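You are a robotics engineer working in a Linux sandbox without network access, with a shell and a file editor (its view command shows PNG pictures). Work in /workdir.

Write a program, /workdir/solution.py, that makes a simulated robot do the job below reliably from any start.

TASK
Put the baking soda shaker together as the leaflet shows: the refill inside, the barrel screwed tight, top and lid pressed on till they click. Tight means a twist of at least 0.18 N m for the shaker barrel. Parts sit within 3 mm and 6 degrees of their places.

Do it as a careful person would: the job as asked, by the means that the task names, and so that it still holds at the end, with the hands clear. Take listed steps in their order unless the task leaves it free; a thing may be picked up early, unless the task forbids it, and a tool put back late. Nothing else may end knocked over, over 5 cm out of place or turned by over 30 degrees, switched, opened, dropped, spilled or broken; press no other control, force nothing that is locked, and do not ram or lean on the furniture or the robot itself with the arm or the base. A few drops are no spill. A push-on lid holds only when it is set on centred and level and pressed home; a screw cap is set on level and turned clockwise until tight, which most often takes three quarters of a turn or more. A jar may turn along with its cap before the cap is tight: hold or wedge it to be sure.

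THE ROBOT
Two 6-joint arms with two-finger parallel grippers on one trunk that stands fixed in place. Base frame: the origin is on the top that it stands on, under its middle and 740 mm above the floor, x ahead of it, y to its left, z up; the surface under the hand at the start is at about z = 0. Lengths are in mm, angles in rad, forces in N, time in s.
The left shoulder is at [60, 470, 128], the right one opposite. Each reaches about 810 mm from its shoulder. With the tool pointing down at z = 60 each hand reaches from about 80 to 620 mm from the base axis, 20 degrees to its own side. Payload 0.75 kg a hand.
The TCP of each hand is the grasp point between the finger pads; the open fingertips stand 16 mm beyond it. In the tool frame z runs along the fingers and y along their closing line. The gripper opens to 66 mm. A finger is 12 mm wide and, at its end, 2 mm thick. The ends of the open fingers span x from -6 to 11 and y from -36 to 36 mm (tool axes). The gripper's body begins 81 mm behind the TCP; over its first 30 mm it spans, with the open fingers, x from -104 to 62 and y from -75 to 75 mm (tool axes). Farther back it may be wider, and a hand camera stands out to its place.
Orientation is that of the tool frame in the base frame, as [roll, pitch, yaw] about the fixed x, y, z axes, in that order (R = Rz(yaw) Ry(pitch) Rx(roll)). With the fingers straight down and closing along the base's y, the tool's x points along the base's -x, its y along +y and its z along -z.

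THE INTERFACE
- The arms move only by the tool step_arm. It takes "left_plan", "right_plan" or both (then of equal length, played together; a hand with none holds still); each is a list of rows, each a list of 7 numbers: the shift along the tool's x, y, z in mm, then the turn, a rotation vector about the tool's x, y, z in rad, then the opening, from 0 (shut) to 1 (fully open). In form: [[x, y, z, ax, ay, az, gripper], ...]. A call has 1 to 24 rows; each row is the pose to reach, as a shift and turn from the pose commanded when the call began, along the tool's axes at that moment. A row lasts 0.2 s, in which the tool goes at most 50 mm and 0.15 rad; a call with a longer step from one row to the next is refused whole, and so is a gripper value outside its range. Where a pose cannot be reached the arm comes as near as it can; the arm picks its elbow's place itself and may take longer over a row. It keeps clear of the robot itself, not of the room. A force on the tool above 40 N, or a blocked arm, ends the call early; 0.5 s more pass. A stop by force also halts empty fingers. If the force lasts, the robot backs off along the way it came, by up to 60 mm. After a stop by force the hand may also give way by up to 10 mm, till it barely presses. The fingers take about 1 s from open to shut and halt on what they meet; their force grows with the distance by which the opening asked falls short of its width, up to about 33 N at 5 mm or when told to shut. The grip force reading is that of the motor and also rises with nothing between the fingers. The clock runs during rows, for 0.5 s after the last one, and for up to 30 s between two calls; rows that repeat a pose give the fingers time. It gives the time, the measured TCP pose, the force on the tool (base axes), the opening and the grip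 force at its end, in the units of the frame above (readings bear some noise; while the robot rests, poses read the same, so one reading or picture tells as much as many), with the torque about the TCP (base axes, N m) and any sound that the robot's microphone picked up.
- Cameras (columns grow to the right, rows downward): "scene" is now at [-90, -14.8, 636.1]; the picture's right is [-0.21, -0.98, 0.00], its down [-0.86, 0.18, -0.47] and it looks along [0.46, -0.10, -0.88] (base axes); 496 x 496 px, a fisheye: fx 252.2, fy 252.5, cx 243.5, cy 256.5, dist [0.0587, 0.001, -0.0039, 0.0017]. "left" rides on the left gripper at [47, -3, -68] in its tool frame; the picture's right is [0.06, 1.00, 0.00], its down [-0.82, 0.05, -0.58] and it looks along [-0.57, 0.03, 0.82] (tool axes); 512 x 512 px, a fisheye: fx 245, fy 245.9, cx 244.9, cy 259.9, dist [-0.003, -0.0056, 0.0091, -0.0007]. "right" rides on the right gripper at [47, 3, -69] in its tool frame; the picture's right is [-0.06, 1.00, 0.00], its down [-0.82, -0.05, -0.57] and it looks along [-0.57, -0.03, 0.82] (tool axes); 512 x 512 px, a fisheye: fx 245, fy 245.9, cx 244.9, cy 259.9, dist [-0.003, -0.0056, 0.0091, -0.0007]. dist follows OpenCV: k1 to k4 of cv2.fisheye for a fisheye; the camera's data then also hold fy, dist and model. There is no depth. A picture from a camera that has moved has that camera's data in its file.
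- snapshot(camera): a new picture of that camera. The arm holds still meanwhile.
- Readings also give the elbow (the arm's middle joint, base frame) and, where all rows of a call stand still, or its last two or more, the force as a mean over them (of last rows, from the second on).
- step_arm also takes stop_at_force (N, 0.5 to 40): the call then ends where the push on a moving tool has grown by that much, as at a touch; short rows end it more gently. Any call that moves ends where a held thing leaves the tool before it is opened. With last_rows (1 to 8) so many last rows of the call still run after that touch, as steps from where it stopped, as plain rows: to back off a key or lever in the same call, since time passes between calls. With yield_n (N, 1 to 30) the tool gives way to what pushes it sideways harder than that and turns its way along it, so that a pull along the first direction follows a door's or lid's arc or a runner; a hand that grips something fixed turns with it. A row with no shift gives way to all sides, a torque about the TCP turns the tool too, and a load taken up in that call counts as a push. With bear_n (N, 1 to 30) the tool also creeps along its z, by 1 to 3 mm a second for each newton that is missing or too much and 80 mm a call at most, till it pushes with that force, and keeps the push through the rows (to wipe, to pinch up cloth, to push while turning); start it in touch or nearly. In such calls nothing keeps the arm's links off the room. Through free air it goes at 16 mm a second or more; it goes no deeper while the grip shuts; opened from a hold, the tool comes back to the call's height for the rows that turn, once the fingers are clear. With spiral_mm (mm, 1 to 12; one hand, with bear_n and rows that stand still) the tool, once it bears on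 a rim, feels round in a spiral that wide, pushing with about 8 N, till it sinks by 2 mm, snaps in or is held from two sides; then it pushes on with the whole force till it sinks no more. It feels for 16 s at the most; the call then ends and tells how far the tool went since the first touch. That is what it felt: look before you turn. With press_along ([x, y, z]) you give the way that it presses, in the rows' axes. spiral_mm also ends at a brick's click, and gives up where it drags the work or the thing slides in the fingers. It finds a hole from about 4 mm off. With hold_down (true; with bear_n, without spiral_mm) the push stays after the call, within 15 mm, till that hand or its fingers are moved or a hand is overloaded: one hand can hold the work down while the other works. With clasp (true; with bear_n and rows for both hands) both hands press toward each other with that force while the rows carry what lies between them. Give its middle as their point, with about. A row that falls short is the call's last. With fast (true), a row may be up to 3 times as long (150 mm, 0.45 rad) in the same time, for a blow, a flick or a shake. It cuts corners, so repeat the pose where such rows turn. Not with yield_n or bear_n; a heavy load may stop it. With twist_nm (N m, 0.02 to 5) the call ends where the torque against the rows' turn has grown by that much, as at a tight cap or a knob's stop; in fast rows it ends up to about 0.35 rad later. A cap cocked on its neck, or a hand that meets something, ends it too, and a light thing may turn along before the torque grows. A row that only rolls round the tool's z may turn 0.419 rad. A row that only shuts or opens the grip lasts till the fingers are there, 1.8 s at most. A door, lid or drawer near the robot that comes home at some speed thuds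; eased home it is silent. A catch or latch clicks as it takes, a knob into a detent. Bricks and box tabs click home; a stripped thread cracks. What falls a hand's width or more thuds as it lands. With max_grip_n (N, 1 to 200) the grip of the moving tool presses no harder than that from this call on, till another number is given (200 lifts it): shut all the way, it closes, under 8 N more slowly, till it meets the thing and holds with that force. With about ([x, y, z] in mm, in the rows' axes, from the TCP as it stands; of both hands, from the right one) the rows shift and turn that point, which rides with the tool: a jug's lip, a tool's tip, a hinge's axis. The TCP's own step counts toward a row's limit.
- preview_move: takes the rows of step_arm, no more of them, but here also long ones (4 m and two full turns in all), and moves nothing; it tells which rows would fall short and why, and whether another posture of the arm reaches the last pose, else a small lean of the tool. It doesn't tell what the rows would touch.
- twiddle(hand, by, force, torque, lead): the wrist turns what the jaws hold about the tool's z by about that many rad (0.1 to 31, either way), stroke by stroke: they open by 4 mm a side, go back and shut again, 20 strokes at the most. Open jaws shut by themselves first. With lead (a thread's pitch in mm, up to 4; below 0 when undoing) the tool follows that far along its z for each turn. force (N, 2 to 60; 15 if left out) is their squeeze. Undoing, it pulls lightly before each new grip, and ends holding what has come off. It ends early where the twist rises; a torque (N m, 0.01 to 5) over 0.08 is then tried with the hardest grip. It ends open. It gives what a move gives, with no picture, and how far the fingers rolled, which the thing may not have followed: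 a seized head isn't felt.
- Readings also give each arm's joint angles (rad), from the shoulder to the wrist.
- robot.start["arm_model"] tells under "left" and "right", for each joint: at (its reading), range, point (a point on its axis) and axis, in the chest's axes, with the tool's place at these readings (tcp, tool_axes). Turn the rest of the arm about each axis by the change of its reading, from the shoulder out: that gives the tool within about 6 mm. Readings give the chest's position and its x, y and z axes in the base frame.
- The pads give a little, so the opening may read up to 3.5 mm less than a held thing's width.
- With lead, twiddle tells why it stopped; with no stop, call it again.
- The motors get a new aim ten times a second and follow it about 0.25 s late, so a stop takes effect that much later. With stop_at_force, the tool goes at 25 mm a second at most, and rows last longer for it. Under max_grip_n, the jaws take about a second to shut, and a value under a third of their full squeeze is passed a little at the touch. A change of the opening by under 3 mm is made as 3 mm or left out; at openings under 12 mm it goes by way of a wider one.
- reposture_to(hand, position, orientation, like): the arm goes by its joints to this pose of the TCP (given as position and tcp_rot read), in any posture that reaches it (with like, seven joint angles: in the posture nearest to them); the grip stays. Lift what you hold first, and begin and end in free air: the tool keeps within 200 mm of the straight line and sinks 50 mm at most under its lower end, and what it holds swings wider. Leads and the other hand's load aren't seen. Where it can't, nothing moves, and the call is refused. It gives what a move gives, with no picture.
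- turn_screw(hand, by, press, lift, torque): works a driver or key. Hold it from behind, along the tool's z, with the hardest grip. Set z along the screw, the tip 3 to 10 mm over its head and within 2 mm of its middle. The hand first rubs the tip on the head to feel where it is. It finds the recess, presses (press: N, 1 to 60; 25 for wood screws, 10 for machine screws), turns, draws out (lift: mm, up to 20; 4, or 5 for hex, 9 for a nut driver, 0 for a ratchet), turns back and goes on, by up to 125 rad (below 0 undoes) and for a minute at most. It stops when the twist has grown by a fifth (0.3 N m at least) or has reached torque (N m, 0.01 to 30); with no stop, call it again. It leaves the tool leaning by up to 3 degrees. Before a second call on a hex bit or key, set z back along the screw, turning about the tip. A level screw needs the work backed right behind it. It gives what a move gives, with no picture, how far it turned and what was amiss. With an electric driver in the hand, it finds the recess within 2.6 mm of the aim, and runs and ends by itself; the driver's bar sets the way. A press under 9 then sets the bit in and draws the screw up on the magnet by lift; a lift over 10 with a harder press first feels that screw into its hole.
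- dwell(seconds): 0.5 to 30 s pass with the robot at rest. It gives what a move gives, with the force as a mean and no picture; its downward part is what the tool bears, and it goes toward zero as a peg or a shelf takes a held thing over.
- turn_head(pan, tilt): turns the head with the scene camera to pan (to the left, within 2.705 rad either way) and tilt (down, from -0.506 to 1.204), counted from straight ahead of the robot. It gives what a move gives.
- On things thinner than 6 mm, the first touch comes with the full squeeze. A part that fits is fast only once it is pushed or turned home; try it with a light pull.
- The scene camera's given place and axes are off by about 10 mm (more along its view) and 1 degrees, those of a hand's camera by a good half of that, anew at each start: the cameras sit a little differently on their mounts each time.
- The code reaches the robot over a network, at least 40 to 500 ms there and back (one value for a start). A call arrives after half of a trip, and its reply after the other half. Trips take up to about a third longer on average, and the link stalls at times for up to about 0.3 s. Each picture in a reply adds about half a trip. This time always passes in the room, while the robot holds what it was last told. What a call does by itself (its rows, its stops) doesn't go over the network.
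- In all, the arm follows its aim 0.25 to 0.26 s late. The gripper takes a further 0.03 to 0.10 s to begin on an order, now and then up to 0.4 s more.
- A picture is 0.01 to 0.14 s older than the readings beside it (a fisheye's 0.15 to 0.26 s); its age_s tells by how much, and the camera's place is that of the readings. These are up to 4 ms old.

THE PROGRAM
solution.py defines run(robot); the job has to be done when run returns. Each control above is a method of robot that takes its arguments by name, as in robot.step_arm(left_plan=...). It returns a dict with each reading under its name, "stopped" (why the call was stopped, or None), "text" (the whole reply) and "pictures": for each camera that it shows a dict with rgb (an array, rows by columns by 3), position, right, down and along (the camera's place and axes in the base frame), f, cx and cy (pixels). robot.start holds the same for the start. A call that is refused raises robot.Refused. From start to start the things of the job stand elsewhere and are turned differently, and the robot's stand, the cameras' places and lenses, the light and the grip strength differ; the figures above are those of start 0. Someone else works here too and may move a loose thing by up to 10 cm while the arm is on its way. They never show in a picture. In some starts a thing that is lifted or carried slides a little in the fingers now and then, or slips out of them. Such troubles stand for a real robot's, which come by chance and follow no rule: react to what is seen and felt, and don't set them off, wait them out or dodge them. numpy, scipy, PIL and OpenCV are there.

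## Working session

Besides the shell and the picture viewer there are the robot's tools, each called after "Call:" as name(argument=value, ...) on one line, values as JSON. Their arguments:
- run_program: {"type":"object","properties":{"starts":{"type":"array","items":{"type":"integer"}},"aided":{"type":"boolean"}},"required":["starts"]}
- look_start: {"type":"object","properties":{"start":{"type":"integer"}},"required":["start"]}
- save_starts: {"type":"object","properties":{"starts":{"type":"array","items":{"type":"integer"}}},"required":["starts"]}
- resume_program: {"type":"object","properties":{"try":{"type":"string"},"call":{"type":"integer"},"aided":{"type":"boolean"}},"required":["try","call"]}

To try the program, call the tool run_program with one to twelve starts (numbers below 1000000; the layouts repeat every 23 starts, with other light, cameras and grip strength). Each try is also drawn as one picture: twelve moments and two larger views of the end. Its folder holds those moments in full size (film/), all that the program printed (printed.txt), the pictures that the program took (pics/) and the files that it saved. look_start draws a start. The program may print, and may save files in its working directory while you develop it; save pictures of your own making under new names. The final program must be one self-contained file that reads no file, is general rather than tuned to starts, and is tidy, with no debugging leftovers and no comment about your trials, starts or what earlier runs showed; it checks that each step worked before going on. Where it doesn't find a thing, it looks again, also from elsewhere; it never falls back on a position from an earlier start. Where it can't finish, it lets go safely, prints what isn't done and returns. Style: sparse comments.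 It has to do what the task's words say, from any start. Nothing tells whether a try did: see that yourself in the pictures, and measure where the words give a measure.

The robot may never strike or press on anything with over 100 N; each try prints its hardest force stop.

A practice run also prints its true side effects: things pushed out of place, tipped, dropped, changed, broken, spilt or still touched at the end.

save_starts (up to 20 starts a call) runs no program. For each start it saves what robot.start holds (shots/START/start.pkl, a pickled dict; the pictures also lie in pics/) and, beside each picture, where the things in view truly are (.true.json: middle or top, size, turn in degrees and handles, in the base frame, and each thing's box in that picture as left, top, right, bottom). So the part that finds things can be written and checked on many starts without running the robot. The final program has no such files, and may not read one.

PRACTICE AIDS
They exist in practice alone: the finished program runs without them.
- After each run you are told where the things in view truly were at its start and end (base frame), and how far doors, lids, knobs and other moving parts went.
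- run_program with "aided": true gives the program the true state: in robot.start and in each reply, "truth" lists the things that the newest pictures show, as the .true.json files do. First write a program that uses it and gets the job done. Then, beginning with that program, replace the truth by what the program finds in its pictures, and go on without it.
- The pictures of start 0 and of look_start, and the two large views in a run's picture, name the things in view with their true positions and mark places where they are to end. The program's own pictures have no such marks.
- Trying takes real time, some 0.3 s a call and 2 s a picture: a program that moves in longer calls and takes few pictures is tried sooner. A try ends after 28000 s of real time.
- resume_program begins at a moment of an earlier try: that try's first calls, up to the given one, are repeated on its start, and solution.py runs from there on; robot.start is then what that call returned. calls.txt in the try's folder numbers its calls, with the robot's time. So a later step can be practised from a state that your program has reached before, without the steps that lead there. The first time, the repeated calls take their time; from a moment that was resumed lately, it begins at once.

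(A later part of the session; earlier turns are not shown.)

```bash
cd /workdir; ls; wc -l src/*.py solution.py
```

```text
dev
pics
runs
shots
solution.py
src
start0
   198 src/a_geom.py
   282 src/b_view.py
   244 src/c_arm.py
   146 src/d_scene.py
   741 src/e_job.py
  1576 solution.py
  3187 total
```

```bash
cd /workdir; cat src/a_geom.py src/b_view.py
```

```text
"""Assembles the baking soda shaker: cup, refill, seal, barrel, band, sieve, top, lid."""
from contextlib import suppress
from dataclasses import dataclass
from functools import cache, partial

import cv2
import numpy as np
from scipy.optimize import least_squares
from scipy.spatial.transform import Rotation

UP = np.array([0.0, 0.0, 1.0])
BOARD_SIZE = np.array([410.0, 800.0])
BOARD_TOP = 9.0
TIP = 16.0
OPEN = 66.0


def rot(w):
    return Rotation.from_rotvec(w).as_matrix()


def rotvec(R):
    return Rotation.from_matrix(R).as_rotvec()


def norm(v):
    return np.linalg.norm(v, axis=-1)


def unit(v):
    return v / (np.linalg.norm(v, axis=-1, keepdims=True) + 1e-12)


def across(v, axis):
    return v - (v @ axis)[..., None] * axis


def angle(a, b):
    return np.degrees(np.arctan2(norm(np.cross(a, b)), a @ b))


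def swing(a, b):
    return rot(unit(np.cross(a, b)) * np.radians(angle(a, b)))


def downward(yaw):
    return rot(UP * yaw) @ np.diag([-1.0, 1.0, -1.0])


@dataclass(frozen=True)
class Shape:
    """A round part: tubes (inner radius, outer radius, z from, z to) and visible rings (radius, z, weight)."""
    tubes: tuple
    rings: tuple
    seat: float

    @property
    def height(self):
        return max(t[3] for t in self.tubes)

    @property
    def radius(self):
        return max(t[1] for t in self.tubes)


SHAPES = {
    'cup': Shape(((0, 29.4, 0, 4), (23.5, 29.4, 4, 39.7), (23.5, 25.3, 39.7, 57.8)),
                 ((29.9, 0, 0.7), (29.9, 4.6, 0.5), (29.3, 39.7, 1), (25.4, 39.9, 0.6), (25.3, 57.8, 0.6), (23.5, 57.8, 1.3)), 0.0),
    'refill': Shape(((0, 21.3, 0, 81.4),), ((21.3, 1.5, 0.6), (21.3, 81.4, 1)), 5.0),
    'seal': Shape(((26.9, 29.4, 0, 8),), ((29.3, 0.4, 1), (29.3, 7.6, 1), (27, 0.4, 0.8), (27, 7.6, 0.8)), 40.0),
    'barrel': Shape(((26.4, 29.6, 0, 12.7), (23.3, 26.3, 12.7, 58)),
                    ((29.6, 0, 0.8), (29.6, 12.7, 0.6), (26.5, 12.9, 0.7), (26.3, 58, 1), (23.3, 58, 1), (23.3, 12.7, 0.6), (26.4, 0, 0.8)), 48.0),
    'band': Shape(((28, 29.9, 0, 28),), ((29.9, 0, 1), (29.9, 28, 1), (28, 0, 1), (28, 28, 0.6)), 60.7),
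    'sieve': Shape(((0, 20.7, 0, 7.4), (0, 26.5, 7.4, 15)), ((20.7, 0, 0.4), (26.5, 7.4, 0.5), (26.5, 15, 1), (18.9, 15, 0.7)), 98.6),
    'top': Shape(((0, 29.7, 0, 22.3), (0, 20.8, 22.3, 31)), ((29.7, 0, 0.8), (29.7, 22.3, 1), (20.8, 31, 0.6), (21, 22.5, 0.4)), 93.8),
    'lid': Shape(((0, 24.7, 0, 11.8),), ((24.7, 0, 0.7), (24.7, 11.8, 1)), 117.5),
}
ORDER = list(SHAPES)


@dataclass(frozen=True)
class Body:
    """A part, placed by the middle of its foot and its axis."""
    name: str
    foot: np.ndarray
    axis: np.ndarray

    @property
    def shape(self):
        return SHAPES[self.name]

    @property
    def middle(self):
        return self.at(self.shape.height / 2)

    @property
    def top(self):
        return self.at(self.shape.height)

    def at(self, z):
        return self.foot + z * self.axis

    def moved(self, shift, R=np.eye(3), about=np.zeros(3)):
        return Body(self.name, about + R @ (self.foot - about) + shift, R @ self.axis)

    def cast(self, starts, rays, grow=0.0):
        """The multiple of each ray at which it meets the part, or infinity."""
        P = starts - self.foot
        z, dz = P @ self.axis, rays @ self.axis + 1e-9
        P, D = across(P, self.axis), across(rays, self.axis)
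        square = (D * D).sum(-1) + 1e-12
        nearest = -(P * D).sum(-1) / square
        miss = (P * P).sum(-1) - square * nearest ** 2
        first = np.inf
        for inner, outer, z0, z1 in self.shape.tubes:
            t0, t1 = (z0 - grow - z) / dz, (z1 + grow - z) / dz
            wall, bore = (np.sqrt(np.maximum(r * r - miss, 0) / square) for r in (outer + grow, inner and inner - grow))
            t = np.maximum(np.maximum(np.minimum(t0, t1), 0), nearest - wall)
            t = np.where(abs(t - nearest) < bore, nearest + bore, t)
            first = np.minimum(first, np.where(t < np.minimum(np.maximum(t0, t1), nearest + wall), t, np.inf))
        return first

    def hides(self, points, eye, grow=-0.15):
        return self.cast(points, eye - points, grow) < 1

    def outline(self, eye, count=90):
        """Points, tangents and weights of the edges that can be seen from eye."""
        side = across(eye - self.foot, self.axis) + 1e-6
        u, far = unit(side), norm(side)
        v = np.cross(self.axis, u)
        t = (np.arange(count) + 0.5)[:, None] * 2 * np.pi / count
        radial, tangent = np.cos(t) * u + np.sin(t) * v, np.cos(t) * v - np.sin(t) * u
        rows = [(self.at(z) + r * radial, tangent, np.full(count, w)) for r, z, w in self.shape.rings]
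        for _, r, z0, z1 in self.shape.tubes:
            if far > 1.02 * r and z1 - z0 > 5.5:
                zs = np.arange(z0 + 1.5, z1 - 1, 180 / count)[:, None]
                weight = np.full(len(zs), np.clip(1.5 * far / norm(eye - self.middle), 0.3, 1))
                for sign in (1, -1):
                    rim = r * (u * r / far + sign * v * np.sqrt(1 - (r / far) ** 2))
                    rows.append((self.at(zs) + rim, np.tile(sign * self.axis, (len(zs), 1)), weight))
        points, tangents, weights = (np.concatenate(column) for column in zip(*rows))
        seen = ~self.hides(points, eye)
        return points[seen], tangents[seen], weights[seen]

    def distance(self, points):
        P = points - self.middle
        side = norm(across(P, self.axis)) - self.shape.radius
        height = abs(P @ self.axis) - self.shape.height / 2
        return np.hypot(np.maximum(side, 0), np.maximum(height, 0)) + np.minimum(np.maximum(side, height), 0)

    def hull(self):
        u = unit(np.cross(self.axis, [0.6, 0.7, 0.3]))
        t = np.arange(12)[:, None] * np.pi / 6
        ring = self.shape.radius * (np.cos(t) * u + np.sin(t) * np.cross(self.axis, u))
        return np.concatenate([ring + self.foot, ring + self.middle, ring + self.top])


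def stack_on(cup, count):
    return [Body(name, cup.at(SHAPES[name].seat), cup.axis) for name in ORDER[:count]]


@dataclass(frozen=True)
class Board:
    middle: np.ndarray
    yaw: float

    def margins(self, point):
        local = (point[..., :2] - self.middle) @ rot(UP * self.yaw)[:2, :2]
        return BOARD_SIZE / 2 - abs(local), np.sign(local)

    def inside(self, point):
        return self.margins(point)[0].min(-1)

    def outward(self, point):
        margins, signs = self.margins(point)
        return rot(UP * self.yaw)[:, margins.argmin()] * signs[margins.argmin()]

    def support(self, point):
        return BOARD_TOP * (self.inside(point) > -10)

    def stand(self, name, point):
        return Body(name, np.r_[point[:2], self.support(point)], UP)

    def lean(self, name, point):
        """The part with its foot there, tilted over the board's edge."""
        radius = SHAPES[name].tubes[0][1]
        slope = BOARD_TOP / (radius + np.clip(-self.inside(point), 0, radius))
        return Body(name, np.r_[point[:2], radius * slope], unit(UP + slope * self.outward(point)))

    def bears(self, body):
        """Whether the part could rest like this, as far as its place is known."""
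        radius, tilt = body.shape.tubes[0][1], angle(body.axis, UP)
        off = abs(self.inside(body.foot) + radius / 2) - radius / 2
        return tilt > 60 or (off < 6 if tilt > 5 else off > -6)

    def lay(self, name, point, yaw):
        shape, axis = SHAPES[name], rot(UP * yaw)[:, 0]
        return Body(name, np.r_[point[:2], self.support(point) + shape.radius] - axis * shape.height / 2, axis)


class View:
    """A fisheye picture with its camera's pose."""

    def __init__(self, picture):
        self.rgb = picture['rgb']
        self.focal = np.array([picture['f'], picture['fy']])
        self.centre = np.array([picture['cx'], picture['cy']])
        self.dist = np.array(picture['dist'])
        self.eye = np.array(picture['position'], float)
        self.R = rot(rotvec(np.array([picture['right'], picture['down'], picture['along']]).T))
        self.image = cv2.GaussianBlur(self.rgb.astype(np.float32), (0, 0), 0.7)
        self.floor = 0.15 * np.percentile(self.image, 70)
        dark = cv2.GaussianBlur(self.image.max(2), (0, 0), 1.5) < 9
        rows, columns = np.indices(dark.shape)
        dark &= np.hypot(columns - self.centre[0], rows - self.centre[1]) > 235
        self.blind = cv2.dilate(dark.astype(np.uint8), np.ones((13, 13), np.uint8))
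        self.blind[[0, 1, 2, -3, -2, -1]] = self.blind[:, [0, 1, 2, -3, -2, -1]] = 1
        self.fingers = None
        self.maps = None

    def stretch(self, theta):
        return 1 + np.polyval([*self.dist[::-1], 0], theta * theta)

    def pixel(self, points):
        X = (points - self.eye) @ self.R
        r = np.hypot(X[..., 0], X[..., 1]) + 1e-9
        theta = np.arctan2(r, X[..., 2])
        return self.centre + self.focal * X[..., :2] * (theta * self.stretch(theta) / r)[..., None]

    def ray(self, pixels):
        m = (np.asarray(pixels, float) - self.centre) / self.focal
        r = norm(m) + 1e-9
        theta = r
        for _ in range(8):
            theta = r / self.stretch(theta)
        return np.concatenate([m * (np.sin(theta) / r)[..., None], np.cos(theta)[..., None]], -1) @ self.R.T

    def sample(self, pixels, image=None):
        image = self.image if image is None else image
        flat = pixels.reshape(-1, 2).astype(np.float32)
        grid = np.concatenate([flat, np.zeros((1024 - len(flat) % 1024, 2), np.float32)]).reshape(-1, 1024, 2)
        values = cv2.remap(image, grid, None, cv2.INTER_LINEAR, borderMode=cv2.BORDER_REPLICATE)
        return values.reshape((-1,) + image.shape[2:])[:len(flat)].reshape(pixels.shape[:-1] + image.shape[2:])

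    def sees(self, points):
        pixels = self.pixel(points)
        seen = self.sample(pixels, self.blind) == 0
        if self.fingers:
            mask, tcp, closing, width = self.fingers
            seen &= (self.sample(pixels, mask) == 0) | (abs((points - tcp) @ closing) < width / 2 - 1.5)
        return seen

    def normals(self, points, tangents):
        pixels = self.pixel(points)
        t = unit(self.pixel(points + 0.05 * tangents) - pixels)
        return pixels, t[:, ::-1] * [1, -1]

    def slopes(self, points, normals):
        """Pixels along the normals for each mm that the points move."""
        here = self.pixel(points)
        return np.stack([((self.pixel(points + 0.01 * e) - here) * normals).sum(1) / 0.01 for e in np.eye(3)], 1)

    def nearest_edges(self, pixels, normals, reach, image=None):
        """Offset and contrast of the likeliest smooth edge along each normal; a grey image must brighten along it."""
        offsets = np.arange(-int(2 * reach + 2), int(2 * reach + 2) + 0.1, 0.5)
        steps = np.r_[offsets[0] - 0.5, offsets, offsets[-1] + 0.5]
        line = pixels[:, None] + steps[:, None] * normals[:, None]
        along = 1.5 * (normals[:, ::-1] * [1, -1])[:, None]
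        strip = self.sample(np.stack([line - along, line, line + along]), image).mean(0)
        change, level = strip[:, 2:] - strip[:, :-2], strip[:, 1:-1]
        i = np.arange(len(pixels))
        if image is None:
            linked = (norm(np.diff(pixels, axis=0)) < 12) & ((normals[1:] * normals[:-1]).sum(1) > 0.9)
            trio = change[np.stack([i - np.r_[False, linked], i, i + np.r_[linked, False]])]
            mean = trio.mean(0)
            change, level = norm(mean) - 0.8 * norm(trio - mean).mean(0), level.mean(-1)
        change = np.maximum(change, 0)
        contrast = change / (level + self.floor)
        peak = (change[:, 1:-1] >= change[:, :-2]) & (change[:, 1:-1] > change[:, 2:])
        merit = peak * np.sqrt(np.minimum(contrast[:, 1:-1], 0.25)) * np.exp(-0.5 * (offsets[1:-1] / reach) ** 2)
        k = merit.argmax(1) + 1
        a, b, c = change[i, k - 1], change[i, k], change[i, k + 1]
        found = merit.max(1) > 0
        return found * (offsets[k] + 0.25 * (a - c) / np.minimum(a - 2 * b + c, -1e-6)), found * contrast[i, k]

    def align(self, points, tangents, step):
        """Moves the camera till a dark outline whose place is known fits the picture; gives the share that fits."""
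        eye, R, grey = self.eye, self.R, self.image.mean(2)
        soft = cv2.GaussianBlur(np.log(grey + 10), (0, 0), 2)
        normals = self.normals(points, tangents)[1]
        line = np.arange(-14, 15) * step
        shifts = np.stack(np.meshgrid(line[2:-2], line[4:-4], line), -1).reshape(-1, 3)
        pixels = self.pixel(points[::2] - shifts[:, None])
        rise = self.sample(pixels + 3 * normals[::2], soft) - self.sample(pixels - 3 * normals[::2], soft)
        self.eye = eye + shifts[np.minimum(rise, 0.8).mean(1).argmax()]
        hold = np.diag([0.008] * 3 + [2500] * 3)
        for reach in (4, 3, 2, 1.5, 1, 1):
            pixels, normals = self.normals(points, tangents)
            offsets, contrast = self.nearest_edges(pixels, normals, reach, grey)
            slopes = self.slopes(points, normals)
            J = -np.hstack([slopes, np.cross(points - self.eye, slopes)])
            JW = J.T * (np.clip(contrast / 0.1, 0, 1) / (1 + (2 * offsets / reach) ** 2))
            change = np.linalg.solve(JW @ J + hold, JW @ offsets - hold @ np.r_[self.eye - eye, rotvec(self.R @ R.T)])
            self.eye, self.R = self.eye + change[:3], rot(change[3:]) @ self.R
        return np.mean((abs(offsets) < 0.6) & (contrast > 0.05))

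    def edge_sums(self, pixels, normals, weights, reach):
        """Mean contrast across an outline for each shift of it by up to reach pixels."""
        if self.maps is None:
            gx, gy = (cv2.Sobel(self.image, cv2.CV_32F, i, 1 - i, scale=1 / 8) for i in (1, 0))
            level = cv2.GaussianBlur(self.image.mean(2), (0, 0), 1.5) + self.floor
            xx, xy, yy = ((a * b).sum(2) / level ** 2 for a, b in ((gx, gx), (gx, gy), (gy, gy)))
            maps = []
            for t in np.arange(8) * np.pi / 8:
                c, s = float(np.cos(t)), float(np.sin(t))
                contrast = np.sqrt(np.clip(xx * c * c + 2 * xy * c * s + yy * s * s, 0, 0.01))
                maps.append(cv2.GaussianBlur(contrast * (1 - self.blind), (0, 0), 0.9))
            self.maps = np.pad(maps - 0.7 * np.roll(maps, 4, 0), ((0, 0), (150, 150), (150, 150)))
        turns = np.round(np.arctan2(normals[:, 1], normals[:, 0]) * 8 / np.pi).astype(int) % 8
        total = np.zeros((2 * reach + 1,) * 2, np.float32)
        for k, (x, y), w in zip(turns, np.round(pixels).astype(int) + 150, weights.tolist()):
            total += w * self.maps[k, y - reach:y + reach + 1, x - reach:x + reach + 1]
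        return total / (weights.sum() + 5)


def visible_edges(view, body, others, count=90):
    points, tangents, weights = body.outline(view.eye, count)
    seen = view.sees(points)
    for other in others:
        if other is not body:
            seen &= ~other.hides(points, view.eye, 0.1)
    return points[seen], tangents[seen], weights[seen]


def spread(bodies, shift, tilt, own=None, R=np.eye(3), pivot=None):
    """Covariance of the bodies' poses: a shared shift (mm) and tilt (degrees) along R, and each one's own (side, height, tilt)."""
    pivot = bodies[-1].top if pivot is None else pivot
    link = np.zeros((6 * len(bodies), 6))
    private = np.zeros((6 * len(bodies),) * 2)
    for i, body in enumerate(bodies):
        link[6 * i:6 * i + 6] = np.eye(6)
        link[6 * i:6 * i + 3, 3:] = np.cross(np.eye(3), body.middle - pivot).T
        side, height, lean = own[i] if own else (0.01, 0.01, 0.01)
        axial = np.outer(body.axis, body.axis)
        private[6 * i:6 * i + 3, 6 * i:6 * i + 3] = side ** 2 * (np.eye(3) - axial) + height ** 2 * axial
        private[6 * i + 3:6 * i + 6, 6 * i + 3:6 * i + 6] = np.radians(lean) ** 2 * np.eye(3)
    root = link @ np.kron(np.eye(2), R) * np.r_[np.broadcast_to(shift, 3), np.radians(np.broadcast_to(tilt, 3))]
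    return root @ root.T + private


COARSE = (2.5, 2, 1.5, 1.2, 1, 0.8, 0.8)
FINE = (1.5, 1.5, 1.2, 1, 0.8, 0.8)


@dataclass
class Fit:
    bodies: list
    match: float
    merit: float

    @property
    def body(self):
        return self.bodies[-1]


def shares(pixels, normals):
    """Less than one where outlines run over the same edge in the picture."""
    apart = pixels[:, None] - pixels
    aside = (apart * normals[:, None]).sum(-1)
    near = np.exp(-(apart * apart).sum(-1) / 50) * (abs(aside) < 1.3) * (abs(normals @ normals.T) > 0.9)
    i = np.arange(len(pixels))
    return (near * (abs(i[:, None] - i) < 7)).sum(1) / near.sum(1)


def refine(view, bodies, expected, cov, screens=(), reaches=COARSE):
    """Fits the bodies' edges to the picture, held near the expected poses."""
    stiffness = np.linalg.inv(cov)
    for reach in reaches:
        edges = [visible_edges(view, body, [*bodies, *screens]) for body in bodies]
        points, tangents, weights = (np.concatenate(column) for column in zip(*edges))
        if len(points) < 10:
            return Fit(expected, 0.0, -np.inf)
        owner = np.repeat(np.arange(len(bodies)), [len(edge[0]) for edge in edges])
        pixels, normals = view.normals(points, tangents)
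        offsets, contrast = view.nearest_edges(pixels, normals, reach)
        strength = weights * np.clip((contrast - 0.006) / 0.035, 0, 1)
        slopes = view.slopes(points, normals)
        J = np.zeros((len(points), len(bodies), 6))
        middles = np.array([body.middle for body in bodies])[owner]
        J[np.arange(len(points)), owner] = np.hstack([slopes, np.cross(points - middles, slopes)])
        J = J.reshape(len(points), -1)
        JW = J.T * (2 * strength / reach ** 2 / (1 + (2 * offsets / reach) ** 2))
        off = np.concatenate([[*(b.middle - e.middle), *np.cross(e.axis, b.axis)] for b, e in zip(bodies, expected)])
        step = np.linalg.solve(JW @ J + stiffness, JW @ offsets - stiffness @ off)
        bodies = [b.moved(x[:3], rot(x[3:]), b.middle) for b, x in zip(bodies, step.reshape(-1, 6))]
    share = shares(pixels, normals)
    hits, total = (share * strength * np.exp(-0.5 * (offsets / 0.6) ** 2)).sum(), share @ weights
    return Fit(bodies, hits / (total + 5), hits - 0.2 * total - 0.7 * off @ stiffness @ off)


def locate(view, expected, shift, tilt, screens=(), keep=4, **priors):
    """Searches for bodies that lie within about twice shift (mm) and tilt (degrees) of the expected poses."""
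    cov = spread(expected, shift, tilt, **priors)
    shift, tilt = np.max(shift), np.max(tilt)
    pivot = expected[-1].top
    sight, far = unit(pivot - view.eye), norm(pivot - view.eye)
    reach = int(np.clip(2.2 * shift * view.focal[0] / far, 3, 110))
    u = unit(np.cross(expected[-1].axis, sight))
    v = np.cross(expected[-1].axis, u)
    leans = [np.zeros(3)]
    for ring in np.arange(3.0, min(1.6 * tilt, 10) + 0.1, 3.0):
        turns = np.linspace(0, 2 * np.pi, 6, endpoint=False) + ring
        leans += [np.radians(ring) * (np.cos(t) * u + np.sin(t) * v) for t in turns]
    steps = int(min(2 * shift, 24) / (0.022 * far))
    shifts = np.arange(-reach, reach + 1) * far / view.focal[0] / shift
    penalty = 0.0006 * (shifts[:, None] ** 2 + shifts ** 2)
    guesses = []
    for lean in leans:
        for depth in np.arange(-steps, steps + 1) * 0.022 * far:
            bodies = [b.moved(depth * sight, rot(lean), pivot) for b in expected]
            edges = [visible_edges(view, b, [*bodies, *screens], 48) for b in bodies]
            points, tangents, weights = (np.concatenate(column) for column in zip(*edges))
            if len(points) > 10:
                sums = view.edge_sums(*view.normals(points, tangents), weights, reach) - penalty
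                row, column = np.unravel_index(sums.argmax(), sums.shape)
                turn = swing(sight, view.ray(view.pixel(pivot) + [column - reach, row - reach]))
                guesses.append((sums.max(), [b.moved(0, turn, view.eye) for b in bodies]))
    guesses.sort(key=lambda guess: -guess[0])
    starts = [expected] + [bodies for _, bodies in guesses[:keep]]
    best = max((refine(view, bodies, expected, cov, screens) for bodies in starts), key=lambda fit: fit.merit)
    for lean in np.radians([3.0, 1.5] if tilt < 2.5 else [6.0, 3.0, 1.5]):
        starts = [[b.moved(0, rot(lean * way), best.body.top) for b in best.bodies] for way in (u, -u, v, -v)]
        best = max([best] + [refine(view, bodies, expected, cov, screens, FINE) for bodies in starts], key=lambda fit: fit.merit)
    TRACE('fit', view=view, bodies=best.bodies, matches=[best.match], expected=expected, screens=list(screens), shift=shift, tilt=tilt, cov=cov)  #dbg
    return best


# The mix of log red, green and blue that marks a part, and the value from which on it does.
TINTS = {'seal': ((1, -1, 0), 0.45), 'top': ((-1, 1, 0), 0.25), 'lid': ((0, 1, -1), 0.6)}


class Tint:
    """Where a picture has the colour of a part, in the neighbourhood of that part."""

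    def __init__(self, view, body, screens=()):
        mix, level = TINTS[body.name]
        turns = np.linspace(-1, 1, 110) * (body.shape.radius + 18) / norm(body.middle - view.eye)
        sight = unit(body.middle - view.eye)
        u = unit(np.cross(sight, view.R[:, 1]))
        rays = (sight + turns[:, None, None] * u + turns[:, None] * np.cross(sight, u)).reshape(-1, 3)
        self.eye, self.rays = view.eye, rays[view.sees(view.eye + 1000 * rays)]
        self.values = np.clip((np.log(view.sample(view.pixel(self.eye + self.rays)) + 8) @ mix - level) / 0.15, -1, 1)
        self.depths = np.min([np.full(len(self.rays), 1e4)] + [other.cast(self.eye, self.rays) for other in screens], 0)

    def under(self, body):
        return self.values[body.cast(self.eye, self.rays) < self.depths]

    def share(self, body):
        values = self.under(body)
        return (values > 0).sum() / (len(values) + 10)


def fit_tints(tints, guesses):
    """The pose, from the best guess on, in which a part covers most of its colour in all the pictures."""
    def merit(body):
        return sum(tint.under(body).sum() for tint in tints)
    body = max(guesses, key=merit)
    steps = np.vstack([np.zeros(5), np.eye(5), -np.eye(5)]) * [0.5, 0.5, 1, 0.03, 0.03]
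    for size in (2, 2, 1, 1, 1, 1, 0.5, 0.5, 0.5, 0.5):
        body = max((body.moved(step[:3], rot([*step[3:], 0]), body.middle) for step in size * steps), key=merit)
    return body


def search(view, guesses, *spreads, screens=(), **priors):
    """The best fit of one part near any of the guesses; its match is nil if the part's colour isn't there."""
    fits = [locate(view, [guess], *spreads, screens, **priors) for guess in guesses]
    fit = max(fits, key=lambda fit: fit.merit)
    if fit.body.name in TINTS and Tint(view, fit.body, screens).share(fit.body) < 0.45:
        fit.match = 0.0
    return fit
```

```bash
cd /workdir; cat src/c_arm.py src/d_scene.py
```

```text
class Failed(Exception):
    pass


class Dropped(Failed):
    pass


# Edges of one finger in the tool frame, with y counted from the half opening: far edge, tip, outer edge.
FINGER_EDGES = np.array([[[-1.1, -0.06, 15.9], [-22.5, 5.97, -42.0]],
                         [[7.0, -0.07, 16.4], [-1.5, -0.07, 16.2]],
                         [[8.9, 2.67, 15.3], [16.8, 20.2, -24.3]]])
JOINTS = [0, 1, 3, 4, 5, 6]
SAG = np.array([0.0, -14.0, -12.0, 0.0, 1.0, 0.0]) / 1000
STICK = np.array([3.5, 11.0, 9.0, 3.0, 5.0, 2.5]) / 1000
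SLACK = np.array([5.0, 10.0]) / 1000
STIFFNESS = 300e3
# Likely errors of an arm's readings: six joint offsets, shift and tilt of the tool, shift of the base.
ERRORS = np.array([0.01, 0.012, 0.012, 0.045, 0.035, 0.06, 0.4, 0.4, 0.004, 0.004, 6.0, 6.0, 2.0])
NOMINAL = np.zeros(len(ERRORS))


def finger_edges(width):
    points, tangents = [], []
    for side in (1, -1):
        for (a, b), count, outward in zip(FINGER_EDGES, (24, 8, 18), (-1, -1, 1)):
            points.append((np.linspace(a, b, count) + [0, width / 2, 0]) * [1, side, 1])
            tangents.append(np.tile(unit(b - a) * [1, side, 1] * side * outward, (count, 1)))
    return np.concatenate(points), np.concatenate(tangents)


class Arm:
    """One arm, with a model of its joints that is corrected by what its camera sees."""

    def __init__(self, robot, side):
        self.robot, self.side = robot, side
        self.sign = 1 if side == 'left' else -1
        model, chest = robot.start['arm_model'][side], np.array(robot.start['chest position'])
        self.q0 = np.array(model['at'])[JOINTS]
        self.limits = np.array(model['range'])[JOINTS]
        self.pivots = np.array(model['point'])[JOINTS] + chest
        self.axes = unit(np.array(model['axis'])[JOINTS])
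        self.tool0 = np.array(model['tcp']) + chest, rot(rotvec(np.array(model['tool_axes']).T))
        self.shoulder = self.pivots[1]
        self.errors, self.trim, self.stick = NOMINAL, np.zeros(6), STICK
        self.grip = 1.0
        self.heard = ''
        self.mount, self.tuned = None, False
        self.home = np.array([300.0, 470.0 * self.sign, 230.0])
        self.read(robot.start)
        self.aim = self.reading

    def forward(self, q, errors=None):
        errors = self.errors if errors is None else errors
        R, t, axes, pivots = np.eye(3), errors[10:], [], []
        for axis, pivot, turn in zip(self.axes, self.pivots, rot(self.axes * (q + errors[:6] - self.q0)[:, None])):
            axes.append(R @ axis)
            pivots.append(R @ pivot + t)
            t, R = t + R @ (pivot - turn @ pivot), R @ turn
        p, R, axes = R @ self.tool0[0] + t, R @ self.tool0[1], np.array(axes)
        p = p + R[:, :2] @ errors[6:8]
        return p, R @ rot([*errors[8:10], 0]), np.vstack([np.cross(axes, p - np.array(pivots)).T, axes.T])

    def inverse(self, p, R, q, errors=None):
        for _ in range(30):
            p_now, R_now, J = self.forward(q, errors)
            miss = np.r_[p - p_now, rotvec(R @ R_now.T)]
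            if norm(miss[:3]) + 300 * norm(miss[3:]) < 0.005:
                return q
            step = np.linalg.lstsq(J, miss, rcond=None)[0]
            q = q + step * min(1, 0.3 / abs(step).max())
        return None

    def bearing(self, p):
        return np.arctan2(p[1] - self.shoulder[1], p[0] - self.shoulder[0])

    def allows(self, q, margin=0.1):
        return q is not None and (abs(q - self.limits.mean(1)) < np.ptp(self.limits, axis=1) / 2 - margin).all() \
            and q[2] > 0.3 + margin and q[4] > 0.2 + margin

    def posture(self, p, R, margin=0.15):
        """Joint angles for a pose in the usual elbow-up posture, or None if it is out of reach."""
        bearing = self.bearing(p - 200 * R[:, 2])
        roll = rotvec(R @ (swing(-UP, R[:, 2]) @ downward(bearing)).T) @ -R[:, 2]
        q = self.inverse(p, R, np.array([-self.sign * bearing, 0.1, 1.6, 0, 1.4, self.sign * roll]))
        return q if self.allows(q, margin) else None

    def read(self, reply):
        self.reply = reply
        self.reading = np.array(reply[self.side + '_position']), Rotation.from_euler('xyz', reply[self.side + '_tcp_rot']).as_matrix()
        self.width = reply[self.side + '_width']
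        self.force = np.array(reply[self.side + '_ft_force'])
        self.torque = np.array(reply[self.side + '_ft_torque'])
        q = np.array(reply[self.side + '_joint angles'])[JOINTS]
        exact = self.inverse(*self.reading, q, NOMINAL)
        self.q = q if exact is None else exact
        self.p, self.R, _ = self.forward(self.q)
        self.heard += ' '.join(line for line in reply['text'].split('\n') if line.startswith('heard'))

    def lead(self, q, way=0, push=0):
        """The commanded pose that brings the joints to q against weight and friction, pushing down with push."""
        p, _, J = self.forward(q)
        load = np.ones(6)
        load[1] = norm((p - self.shoulder)[:2]) / 450
        return self.forward(q + load * (SAG + way * self.stick) + self.trim - push * J[2] / STIFFNESS, NOMINAL)[:2]

    def play(self, poses, **options):
        """Sends commanded poses; False if the call ended early."""
        for first in range(0, len(poses), 24):
            p0, R0 = self.aim
            part = poses[first:first + 24]
            rows = [[*map(float, R0.T @ (p - p0)), *map(float, rotvec(R0.T @ R)), self.grip] for p, R in part]
            reply = self.robot.step_arm(**{self.side + '_plan': rows}, **options)
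            self.read(reply)
            self.aim = part[-1]
            if reply['stopped'] or 'out of reach' in reply['text']:
                nearest = min(part, key=lambda pose: norm(rotvec(pose[1].T @ self.reading[1])))
                self.aim = nearest if 'twist_nm' in options and 'measured one' not in reply['text'] else self.reading
                if 'left the tool' in reply['text']:
                    raise Dropped('it slipped out of the fingers')
                return False
        return True

    def follow(self, path, pushes=0, rest=0, **options):
        """Plays a path of joint angles that begins at the present ones."""
        poses = [self.aim]
        ways = np.clip(np.diff(path, axis=0) * (len(path) - 1) / 0.001, -1, 1)
        for q, way, push in zip(path[1:], ways, np.broadcast_to(pushes, len(ways))):
            (p0, R0), (p, R) = poses[-1], self.lead(q, way, push)
            shift, twist = p - p0, rotvec(R0.T @ R)
            count = int(max(norm(shift) / 49, norm(twist) / 0.148)) + 1
            poses += [(p0 + shift * k / count, R0 @ rot(twist * k / count)) for k in range(1, count + 1)]
        done = self.play(poses[1:] + poses[-1:] * rest, **options)
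        TRACE('move', side=self.side, start=path[0], want=path[-1], got=self.q, way=way, push=push, err=self.p - self.forward(path[-1])[0], F=self.force)  #dbg
        return done

    def line(self, p, R, step=35.0, start=None, goal=None):
        """Joint angles along a straight line; given those at its end, the tool turns as the joints would turn it."""
        path = [self.q if start is None else start]
        p0, R0, _ = self.forward(path[0])
        twist = rotvec(R0.T @ R)
        turn = norm(twist) if goal is None else max(norm(twist), abs(goal - path[0])[[3, 5]].max())
        count = int(max(norm(p - p0) / step, turn / 0.11)) + 1
        for share in np.arange(1, count + 1) / count:
            R = R0 @ rot(twist * share) if goal is None else self.forward(path[0] + (goal - path[0]) * share)[1]
            path.append(self.inverse(p0 + (p - p0) * share, R, path[-1]))
            if not self.allows(path[-1], 0.0):
                return None

    def move(self, p, R=None, step=35.0, lever=TIP, free=True):
        """Goes straight to a pose. The wrist stands in for turns of base and shoulder too small to beat their friction."""
        R = self.R if R is None else R
        path = self.line(p, R, step)
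        if path is None:
            raise Failed(f'the {self.side} hand cannot reach {np.round(p)}')
        spared = (self.q - path)[:, :2] * (abs(self.q - path)[:, :2].max(0) < SLACK)
        J = self.forward(path[-1])[2]
        J = J[:3] + np.cross(J[3:].T, lever * R[:, 2]).T
        path[:, :2] += spared
        path[:, 2:5] -= np.linalg.solve(J[:, 2:5], J[:, :2] @ spared.T).T
        if not self.follow(path, rest=int(norm(p - self.p) > 10 * (len(path) - 1))):
            raise Failed(f'the {self.side} hand was stopped')
        self.miss = path[-1] - self.q, np.sign(path[-1] - path[-2])
        if free:
            self.learn()

    def learn(self):
        """Adapts to what the last move, made in free air, fell short by."""
        miss, way = self.miss
        self.trim = np.clip(self.trim + 0.25 * miss, -0.02, 0.02)
        self.stick = np.clip(self.stick + 0.08 * way * miss, 0.5 * STICK, 2 * STICK)

    def settle(self, p, R, side=0.7, height=2.0, tries=3, lever=TIP, **options):
        for _ in range(tries):
            self.move(p, R, lever=lever, **options)
            miss = R.T @ (p - self.p + lever * (R - self.R)[:, 2])
            if norm(miss[:2]) < side and abs(miss[2]) < height:
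                break

    def jump(self, q):
        """Goes by the joints through free air, which also makes the commanded pose known again."""
        p, R = self.lead(q)
        euler = Rotation.from_matrix(R).as_euler('xyz')
        like = np.insert(q, 2, 0).tolist()
        self.read(self.robot.reposture_to(hand=self.side, position=p.tolist(), orientation=euler.tolist(), like=like))
        self.aim = p, R

    def tune(self, sightings, body):
        """Fits the errors of the readings to views of a body, each as joint angles and its pose in the tool frame."""
        def misses(x):
            rows = [x]
            for q, seen in sightings:
                p, R, _ = self.forward(q, x * ERRORS)
                rows += [(p + R @ seen.top - body.top) / [0.3, 0.3, 0.6], (R @ seen.axis - body.axis)[:2] / 0.012]
            return np.concatenate(rows)
        result = least_squares(misses, self.errors / ERRORS, loss='soft_l1', f_scale=1.5)
        self.tuned = np.percentile(abs(result.fun), 80) < 3
        if self.tuned:
            self.errors = result.x * ERRORS
            self.p, self.R, _ = self.forward(self.q)
        SAY('tune', self.side, self.errors * np.where(ERRORS < 1, 1000, 1), '\n', result.fun[len(ERRORS):].reshape(-1, 5).T)  #dbg
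        return self.tuned

    def set_grip(self, width, force=200):
        self.grip = float(np.clip(width / OPEN, 0, 1))
        for _ in range(4):
            before = self.width
            self.play([self.aim], max_grip_n=force)
            if abs(self.width - before) < 0.3 or abs(self.width - width) < 2:
                break

    def calibrate(self):
        """Finds the camera's place on the hand from the outline of the open fingers."""
        view = View(self.robot.snapshot(camera=self.side)['pictures'][self.side])
        view.eye, view.R = self.R.T @ (view.eye - self.p), self.R.T @ view.R
        if view.align(*finger_edges(self.width), 1.5) > 0.75:
            self.mount = view.eye, view.R
        return self.mount

    def look(self):
        view = View(self.robot.snapshot(camera=self.side)['pictures'][self.side])
        self.place_camera(view)
        TRACE('look', side=self.side, view=view, p=self.p, R=self.R, width=self.width, mount=self.mount, q=self.q, errors=self.errors)  #dbg
        return view

    def place_camera(self, view):
        view.eye, view.R = self.p + self.R @ self.mount[0], self.R @ self.mount[1]
        mask = np.zeros(view.rgb.shape[:2], np.uint8)
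        points = view.pixel(finger_edges(self.width)[0] @ self.R.T + self.p)
        for finger in (points[:50], points[50:]):
            far, tip, outer = finger[:24], finger[24:32], finger[32:]
            wide = np.sign(outer[-1, 0] - tip[0, 0]) * 400
            polygon = np.vstack([far[::-1], tip[::-1], outer, outer[-1] + [wide, -15], [outer[-1, 0] + wide, 600], [far[-1, 0], 600]])
            cv2.fillPoly(mask, [np.round(polygon).astype(np.int32)], 1)
        view.fingers = cv2.dilate(mask, np.ones((7, 7), np.uint8)), self.p, self.R[:, 1], self.width

    def to_tool(self, body):
        return body.moved(-self.R.T @ self.p, self.R.T)

    def from_tool(self, body):
        return body.moved(self.p, self.R)


SHOULDERS = np.array([[60.0, 470.0], [60.0, -470.0]])
PLATE = 102.5
# Log colour to brightness, red over green, green over blue.
FEATURES = np.array([[1 / 3, 1, 0], [1 / 3, -1, 1], [1 / 3, 0, -1]], np.float32)
# Mean and spread of these and of the grain: for the parts against the table, and for the bare top in light and shade.
LOOKS = {'hollow': ((-1.6, 0.03, 0.0, 1.5), (0.5, 0.05, 0.06, 0.5)), 'cup': ((-0.38, 0.05, 0.06, 1.4), (0.25, 0.05, 0.08, 0.5)),
         'refill': ((0.17, 0.01, 0.03, 1.1), (0.2, 0.04, 0.04, 0.6)), 'seal': ((-0.52, 0.42, 0.2, 1.4), (0.16, 0.12, 0.06, 0.5)),
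         'barrel': ((-0.02, 0.025, 0.02, 1.3), (0.2, 0.03, 0.04, 0.5)), 'band': ((-0.95, 0.05, 0.06, 1.5), (0.33, 0.05, 0.07, 0.5)),
         'sieve': ((-0.08, 0.025, 0.015, 1.4), (0.22, 0.03, 0.04, 0.5)), 'top': ((-0.55, -0.62, 0.07, 1.2), (0.18, 0.25, 0.06, 0.6)),
         'lid': ((-0.2, 0.18, 0.88, 0.9), (0.13, 0.04, 0.25, 0.6))}
BARE = ((0.85, ((0, 0, 0, 0.25), (0.05, 0.015, 0.018, 0.3))), (0.15, ((-0.3, 0.01, 0.01, 0.4), (0.3, 0.025, 0.03, 0.35))),
        (0.08, ((-0.12, 0, 0, 1.3), (0.2, 0.03, 0.04, 0.4))))


def plate_edges():
    """The sides of the arms' eight-sided foot plates that the scene camera sees."""
    points, tangents = [], []
    for x, y in SHOULDERS:
        for turn, z in ((0, 10), (45, 5), (90, 0), (135, 0)):
            out, along, _ = rot(UP * np.radians(turn) * -np.sign(y)).T
            points.append([x, y, z] + PLATE * out + np.linspace(-32, 32, 10)[:, None] * along)
            tangents.append(np.tile(-along, (10, 1)))
    return np.concatenate(points), np.concatenate(tangents)


def find_board(view):
    x, y = np.meshgrid(np.arange(40.0, 650, 2), np.arange(-640.0, 640, 2))
    colours = np.log(view.sample(view.pixel(np.stack([x, y, 0 * x + BOARD_TOP], -1))) + 4)
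    warmth = colours[..., 0] - colours[..., 2]
    table, wood = (np.median(warmth[(abs(x - middle) < 45) & (abs(y) < 300)]) for middle in (85, 430))
    mask = cv2.morphologyEx((abs(warmth - wood) < (wood - table) / 2).astype(np.uint8), cv2.MORPH_OPEN, np.ones((9, 9), np.uint8))
    _, labels, stats, _ = cv2.connectedComponentsWithStats(mask)
    mask = labels == 1 + stats[1:, cv2.CC_STAT_AREA].argmax()
    middle, size, turn = cv2.minAreaRect(np.float32(np.column_stack([x[mask], y[mask]])))
    if abs(np.sort(size) - BOARD_SIZE).max() > 35:
        return None
    return Board(np.array(middle) + [(BOARD_SIZE[0] + 6 - min(size)) / 2, 0], np.radians((turn + 45) % 90 - 45))


def density(features, mean, deviation):
    return np.exp(-0.5 * (((features - np.float32(mean)) / np.float32(deviation)) ** 2).sum(-1)) / np.prod(deviation)


class Survey:
    """Tells from a picture of the whole table where the parts lie."""

    def __init__(self, view, board):
        self.view, self.board = view, board
        self.rays = view.ray(np.indices(view.blind.shape)[::-1].transpose(1, 2, 0))
        ground = view.eye + self.rays * ((BOARD_TOP / 2 - view.eye[2]) / np.minimum(self.rays[..., 2], -0.01))[..., None]
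        x, y, inside = ground[..., 0], abs(ground[..., 1]), board.inside(ground)
        arms = (np.hypot(x - 60, y - 470) < 115) | (x < 145) & (y > 440) | (x < 60) & (y > 385)
        mast = (np.hypot(x, y) < 56) | (x < 0) & (y < 60 - x / 2)
        free = (x > -70) & (x < 555) & (y < 640) & ~arms & ~mast & view.sees(ground)
        colours = np.log(view.image + 4) @ FEATURES
        table, wood = (np.median(colours[free & (side * inside > 8)], 0) for side in (-1, 1))
        plain = table + (wood - table) * cv2.GaussianBlur(np.float32(inside > 0), (0, 0), 1)[..., None]
        uneven = np.uint8(np.clip(128 + 200 * (colours - plain) * free[..., None], 0, 255))
        colours -= (cv2.medianBlur(uneven, 55) - np.float32(128)) / 200
        grain = cv2.GaussianBlur(abs(cv2.Laplacian(colours[..., 0], cv2.CV_32F)), (0, 0), 1.5)
        grain = np.minimum(np.log(grain / np.median(grain[free]) + 0.3), 1.5)[..., None]
        bare, covered = (np.concatenate([colours - base, grain], -1) for base in (plain, table))
        likely = {name: density(covered, *look) + 1 for name, look in LOOKS.items()}
        background = sum(share * density(bare, *look) for share, look in BARE) + 0.03 * np.max(list(likely.values()), 0) + 1
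        self.odds = {name: free * np.float32(np.clip(np.log(value / background), -3, 3)) for name, value in likely.items()}
        self.bare, self.covered, self.free = bare, covered, free  #dbg

    def spots(self, name):
        """The pixels round which the picture looks most like the part."""
        odds = np.max([self.odds[key] for key in (name, 'hollow', 'barrel')], 0) if name == 'cup' else self.odds[name]
        likeness = cv2.GaussianBlur(np.maximum(odds, 0), (0, 0), 6)
        rows, columns = np.nonzero((likeness == cv2.dilate(likeness, np.ones((9, 9), np.uint8))) & (likeness > 0.15))
        return np.column_stack([columns, rows])[np.argsort(-likeness[rows, columns])[:12]]

    def score(self, bodies, reach):
        """The evidence for the bodies at the best shift within reach, and the pixel of the first one's middle there."""
        middle = self.view.pixel(bodies[0].middle)
        x, y = np.round(middle).astype(int)
        half = int(self.view.focal[0] * (60 if len(bodies) == 1 else 105) / norm(bodies[0].middle - self.view.eye))
        if not all(half + reach <= value < len(self.rays) - half - reach for value in (x, y)):
            return 0, 0, middle
        rays = self.rays[y - half:y + half + 1, x - half:x + half + 1]
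        depths = np.array([body.cast(self.view.eye, rays, 0.4) for body in bodies])
        covered = np.isfinite(depths).any(0)
        wide, near = (cv2.dilate(np.uint8(covered), cv2.getStructuringElement(cv2.MORPH_ELLIPSE, (size, size))) for size in (9, 3))
        total = 0
        for body, depth in zip(bodies, depths):
            shown = covered & (depth == depths.min(0))
            masks = {body.name: shown}
            if body.name == 'cup':
                hollow = norm(across(self.view.eye + rays * np.minimum(depth, 1e4)[..., None] - body.foot, body.axis)) < 23.6
                masks = {'cup': shown & ~hollow, 'hollow': shown & hollow}
            for name, mask in masks.items():
                odds = self.odds[name][y - half - reach:y + half + reach + 1, x - half - reach:x + half + reach + 1]
                total = total + cv2.matchTemplate(odds, np.float32(mask), cv2.TM_CCORR)
                total = total - cv2.matchTemplate(np.maximum(odds, 0), np.float32(wide - near), cv2.TM_CCORR) * 0.8 * mask.sum() / covered.sum()
        points, tangents, weights = (np.concatenate(column) for column in zip(*(visible_edges(self.view, b, bodies, 36) for b in bodies)))
        if len(points) < 10:
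            return 0, 0, middle
        total = total / (3 * covered.sum()) + 15 * self.view.edge_sums(*self.view.normals(points, tangents), weights, reach)
        _, best, _, shift = cv2.minMaxLoc(total)
        return best, covered.sum(), middle + shift - reach

    def fit(self, place, count, spot):
        """Slides the part that place(point) sets down till it explains the picture round a pixel best."""
        point = np.array([300.0, 0, 0])
        for reach in (12, 3, 0):
            for _ in range(2):
                middle, ray = place(point).middle, self.view.ray(spot)
                point = point + self.view.eye + ray * (middle[2] - self.view.eye[2]) / ray[2] - middle
            body = place(point)
            bodies = stack_on(body, count) if body.name == 'cup' else [body]
            if reach:
                score, area, spot = self.score(bodies, reach)
        return (score - 0.12 * (body.axis[2] < 0.5)) * self.board.bears(body), area, bodies

    def places(self, name, count):
        yield partial(self.board.stand, name)
        yield partial(self.board.lean, name)
        if SHAPES[name].height > 25 and (name != 'cup' or count == 1):
            for yaw in np.arange(0, np.pi if name in ('refill', 'band') else 2 * np.pi, np.pi / 8):
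                yield partial(self.board.lay, name, yaw=yaw)

    def clash(self, bodies, others):
        sight = bodies[0].middle + np.linspace(0, 140, 15)[:, None] * unit(self.view.eye - bodies[0].middle)
        return any((other.distance(sight) < np.r_[18, np.zeros(14)]).any() for other in others)

    def find(self, names, count, doubted):
        """The named parts as far as they are seen, the cup with the first count parts. Doubted places weigh less."""
        choices = [(0.0, [])]
        self.fits = {}  #dbg
        for name in names:
            options = []
            self.fits[name] = []  #dbg
            for spot in self.spots(name):
                score, area, bodies = max((self.fit(place, count, spot) for place in self.places(name, count)), key=lambda fit: fit[0])
                self.fits[name].append((score, area, bodies))  #dbg
                score -= 0.65 + 0.25 * sum(body.name == name and norm(body.middle - bodies[0].middle) < 20 for body in doubted)
                options += [(score * area, bodies)] * int(score > 0)
            choices += [(total + gain, taken + [bodies]) for total, taken in choices for gain, bodies in options
                        if not any(self.clash(bodies, other) or self.clash(other, bodies) for other in taken)]
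            choices = sorted(choices, key=lambda choice: -choice[0])[:60]
        self.choices = choices  #dbg
        return {bodies[0].name: bodies[0] for bodies in choices[0][1]}
```

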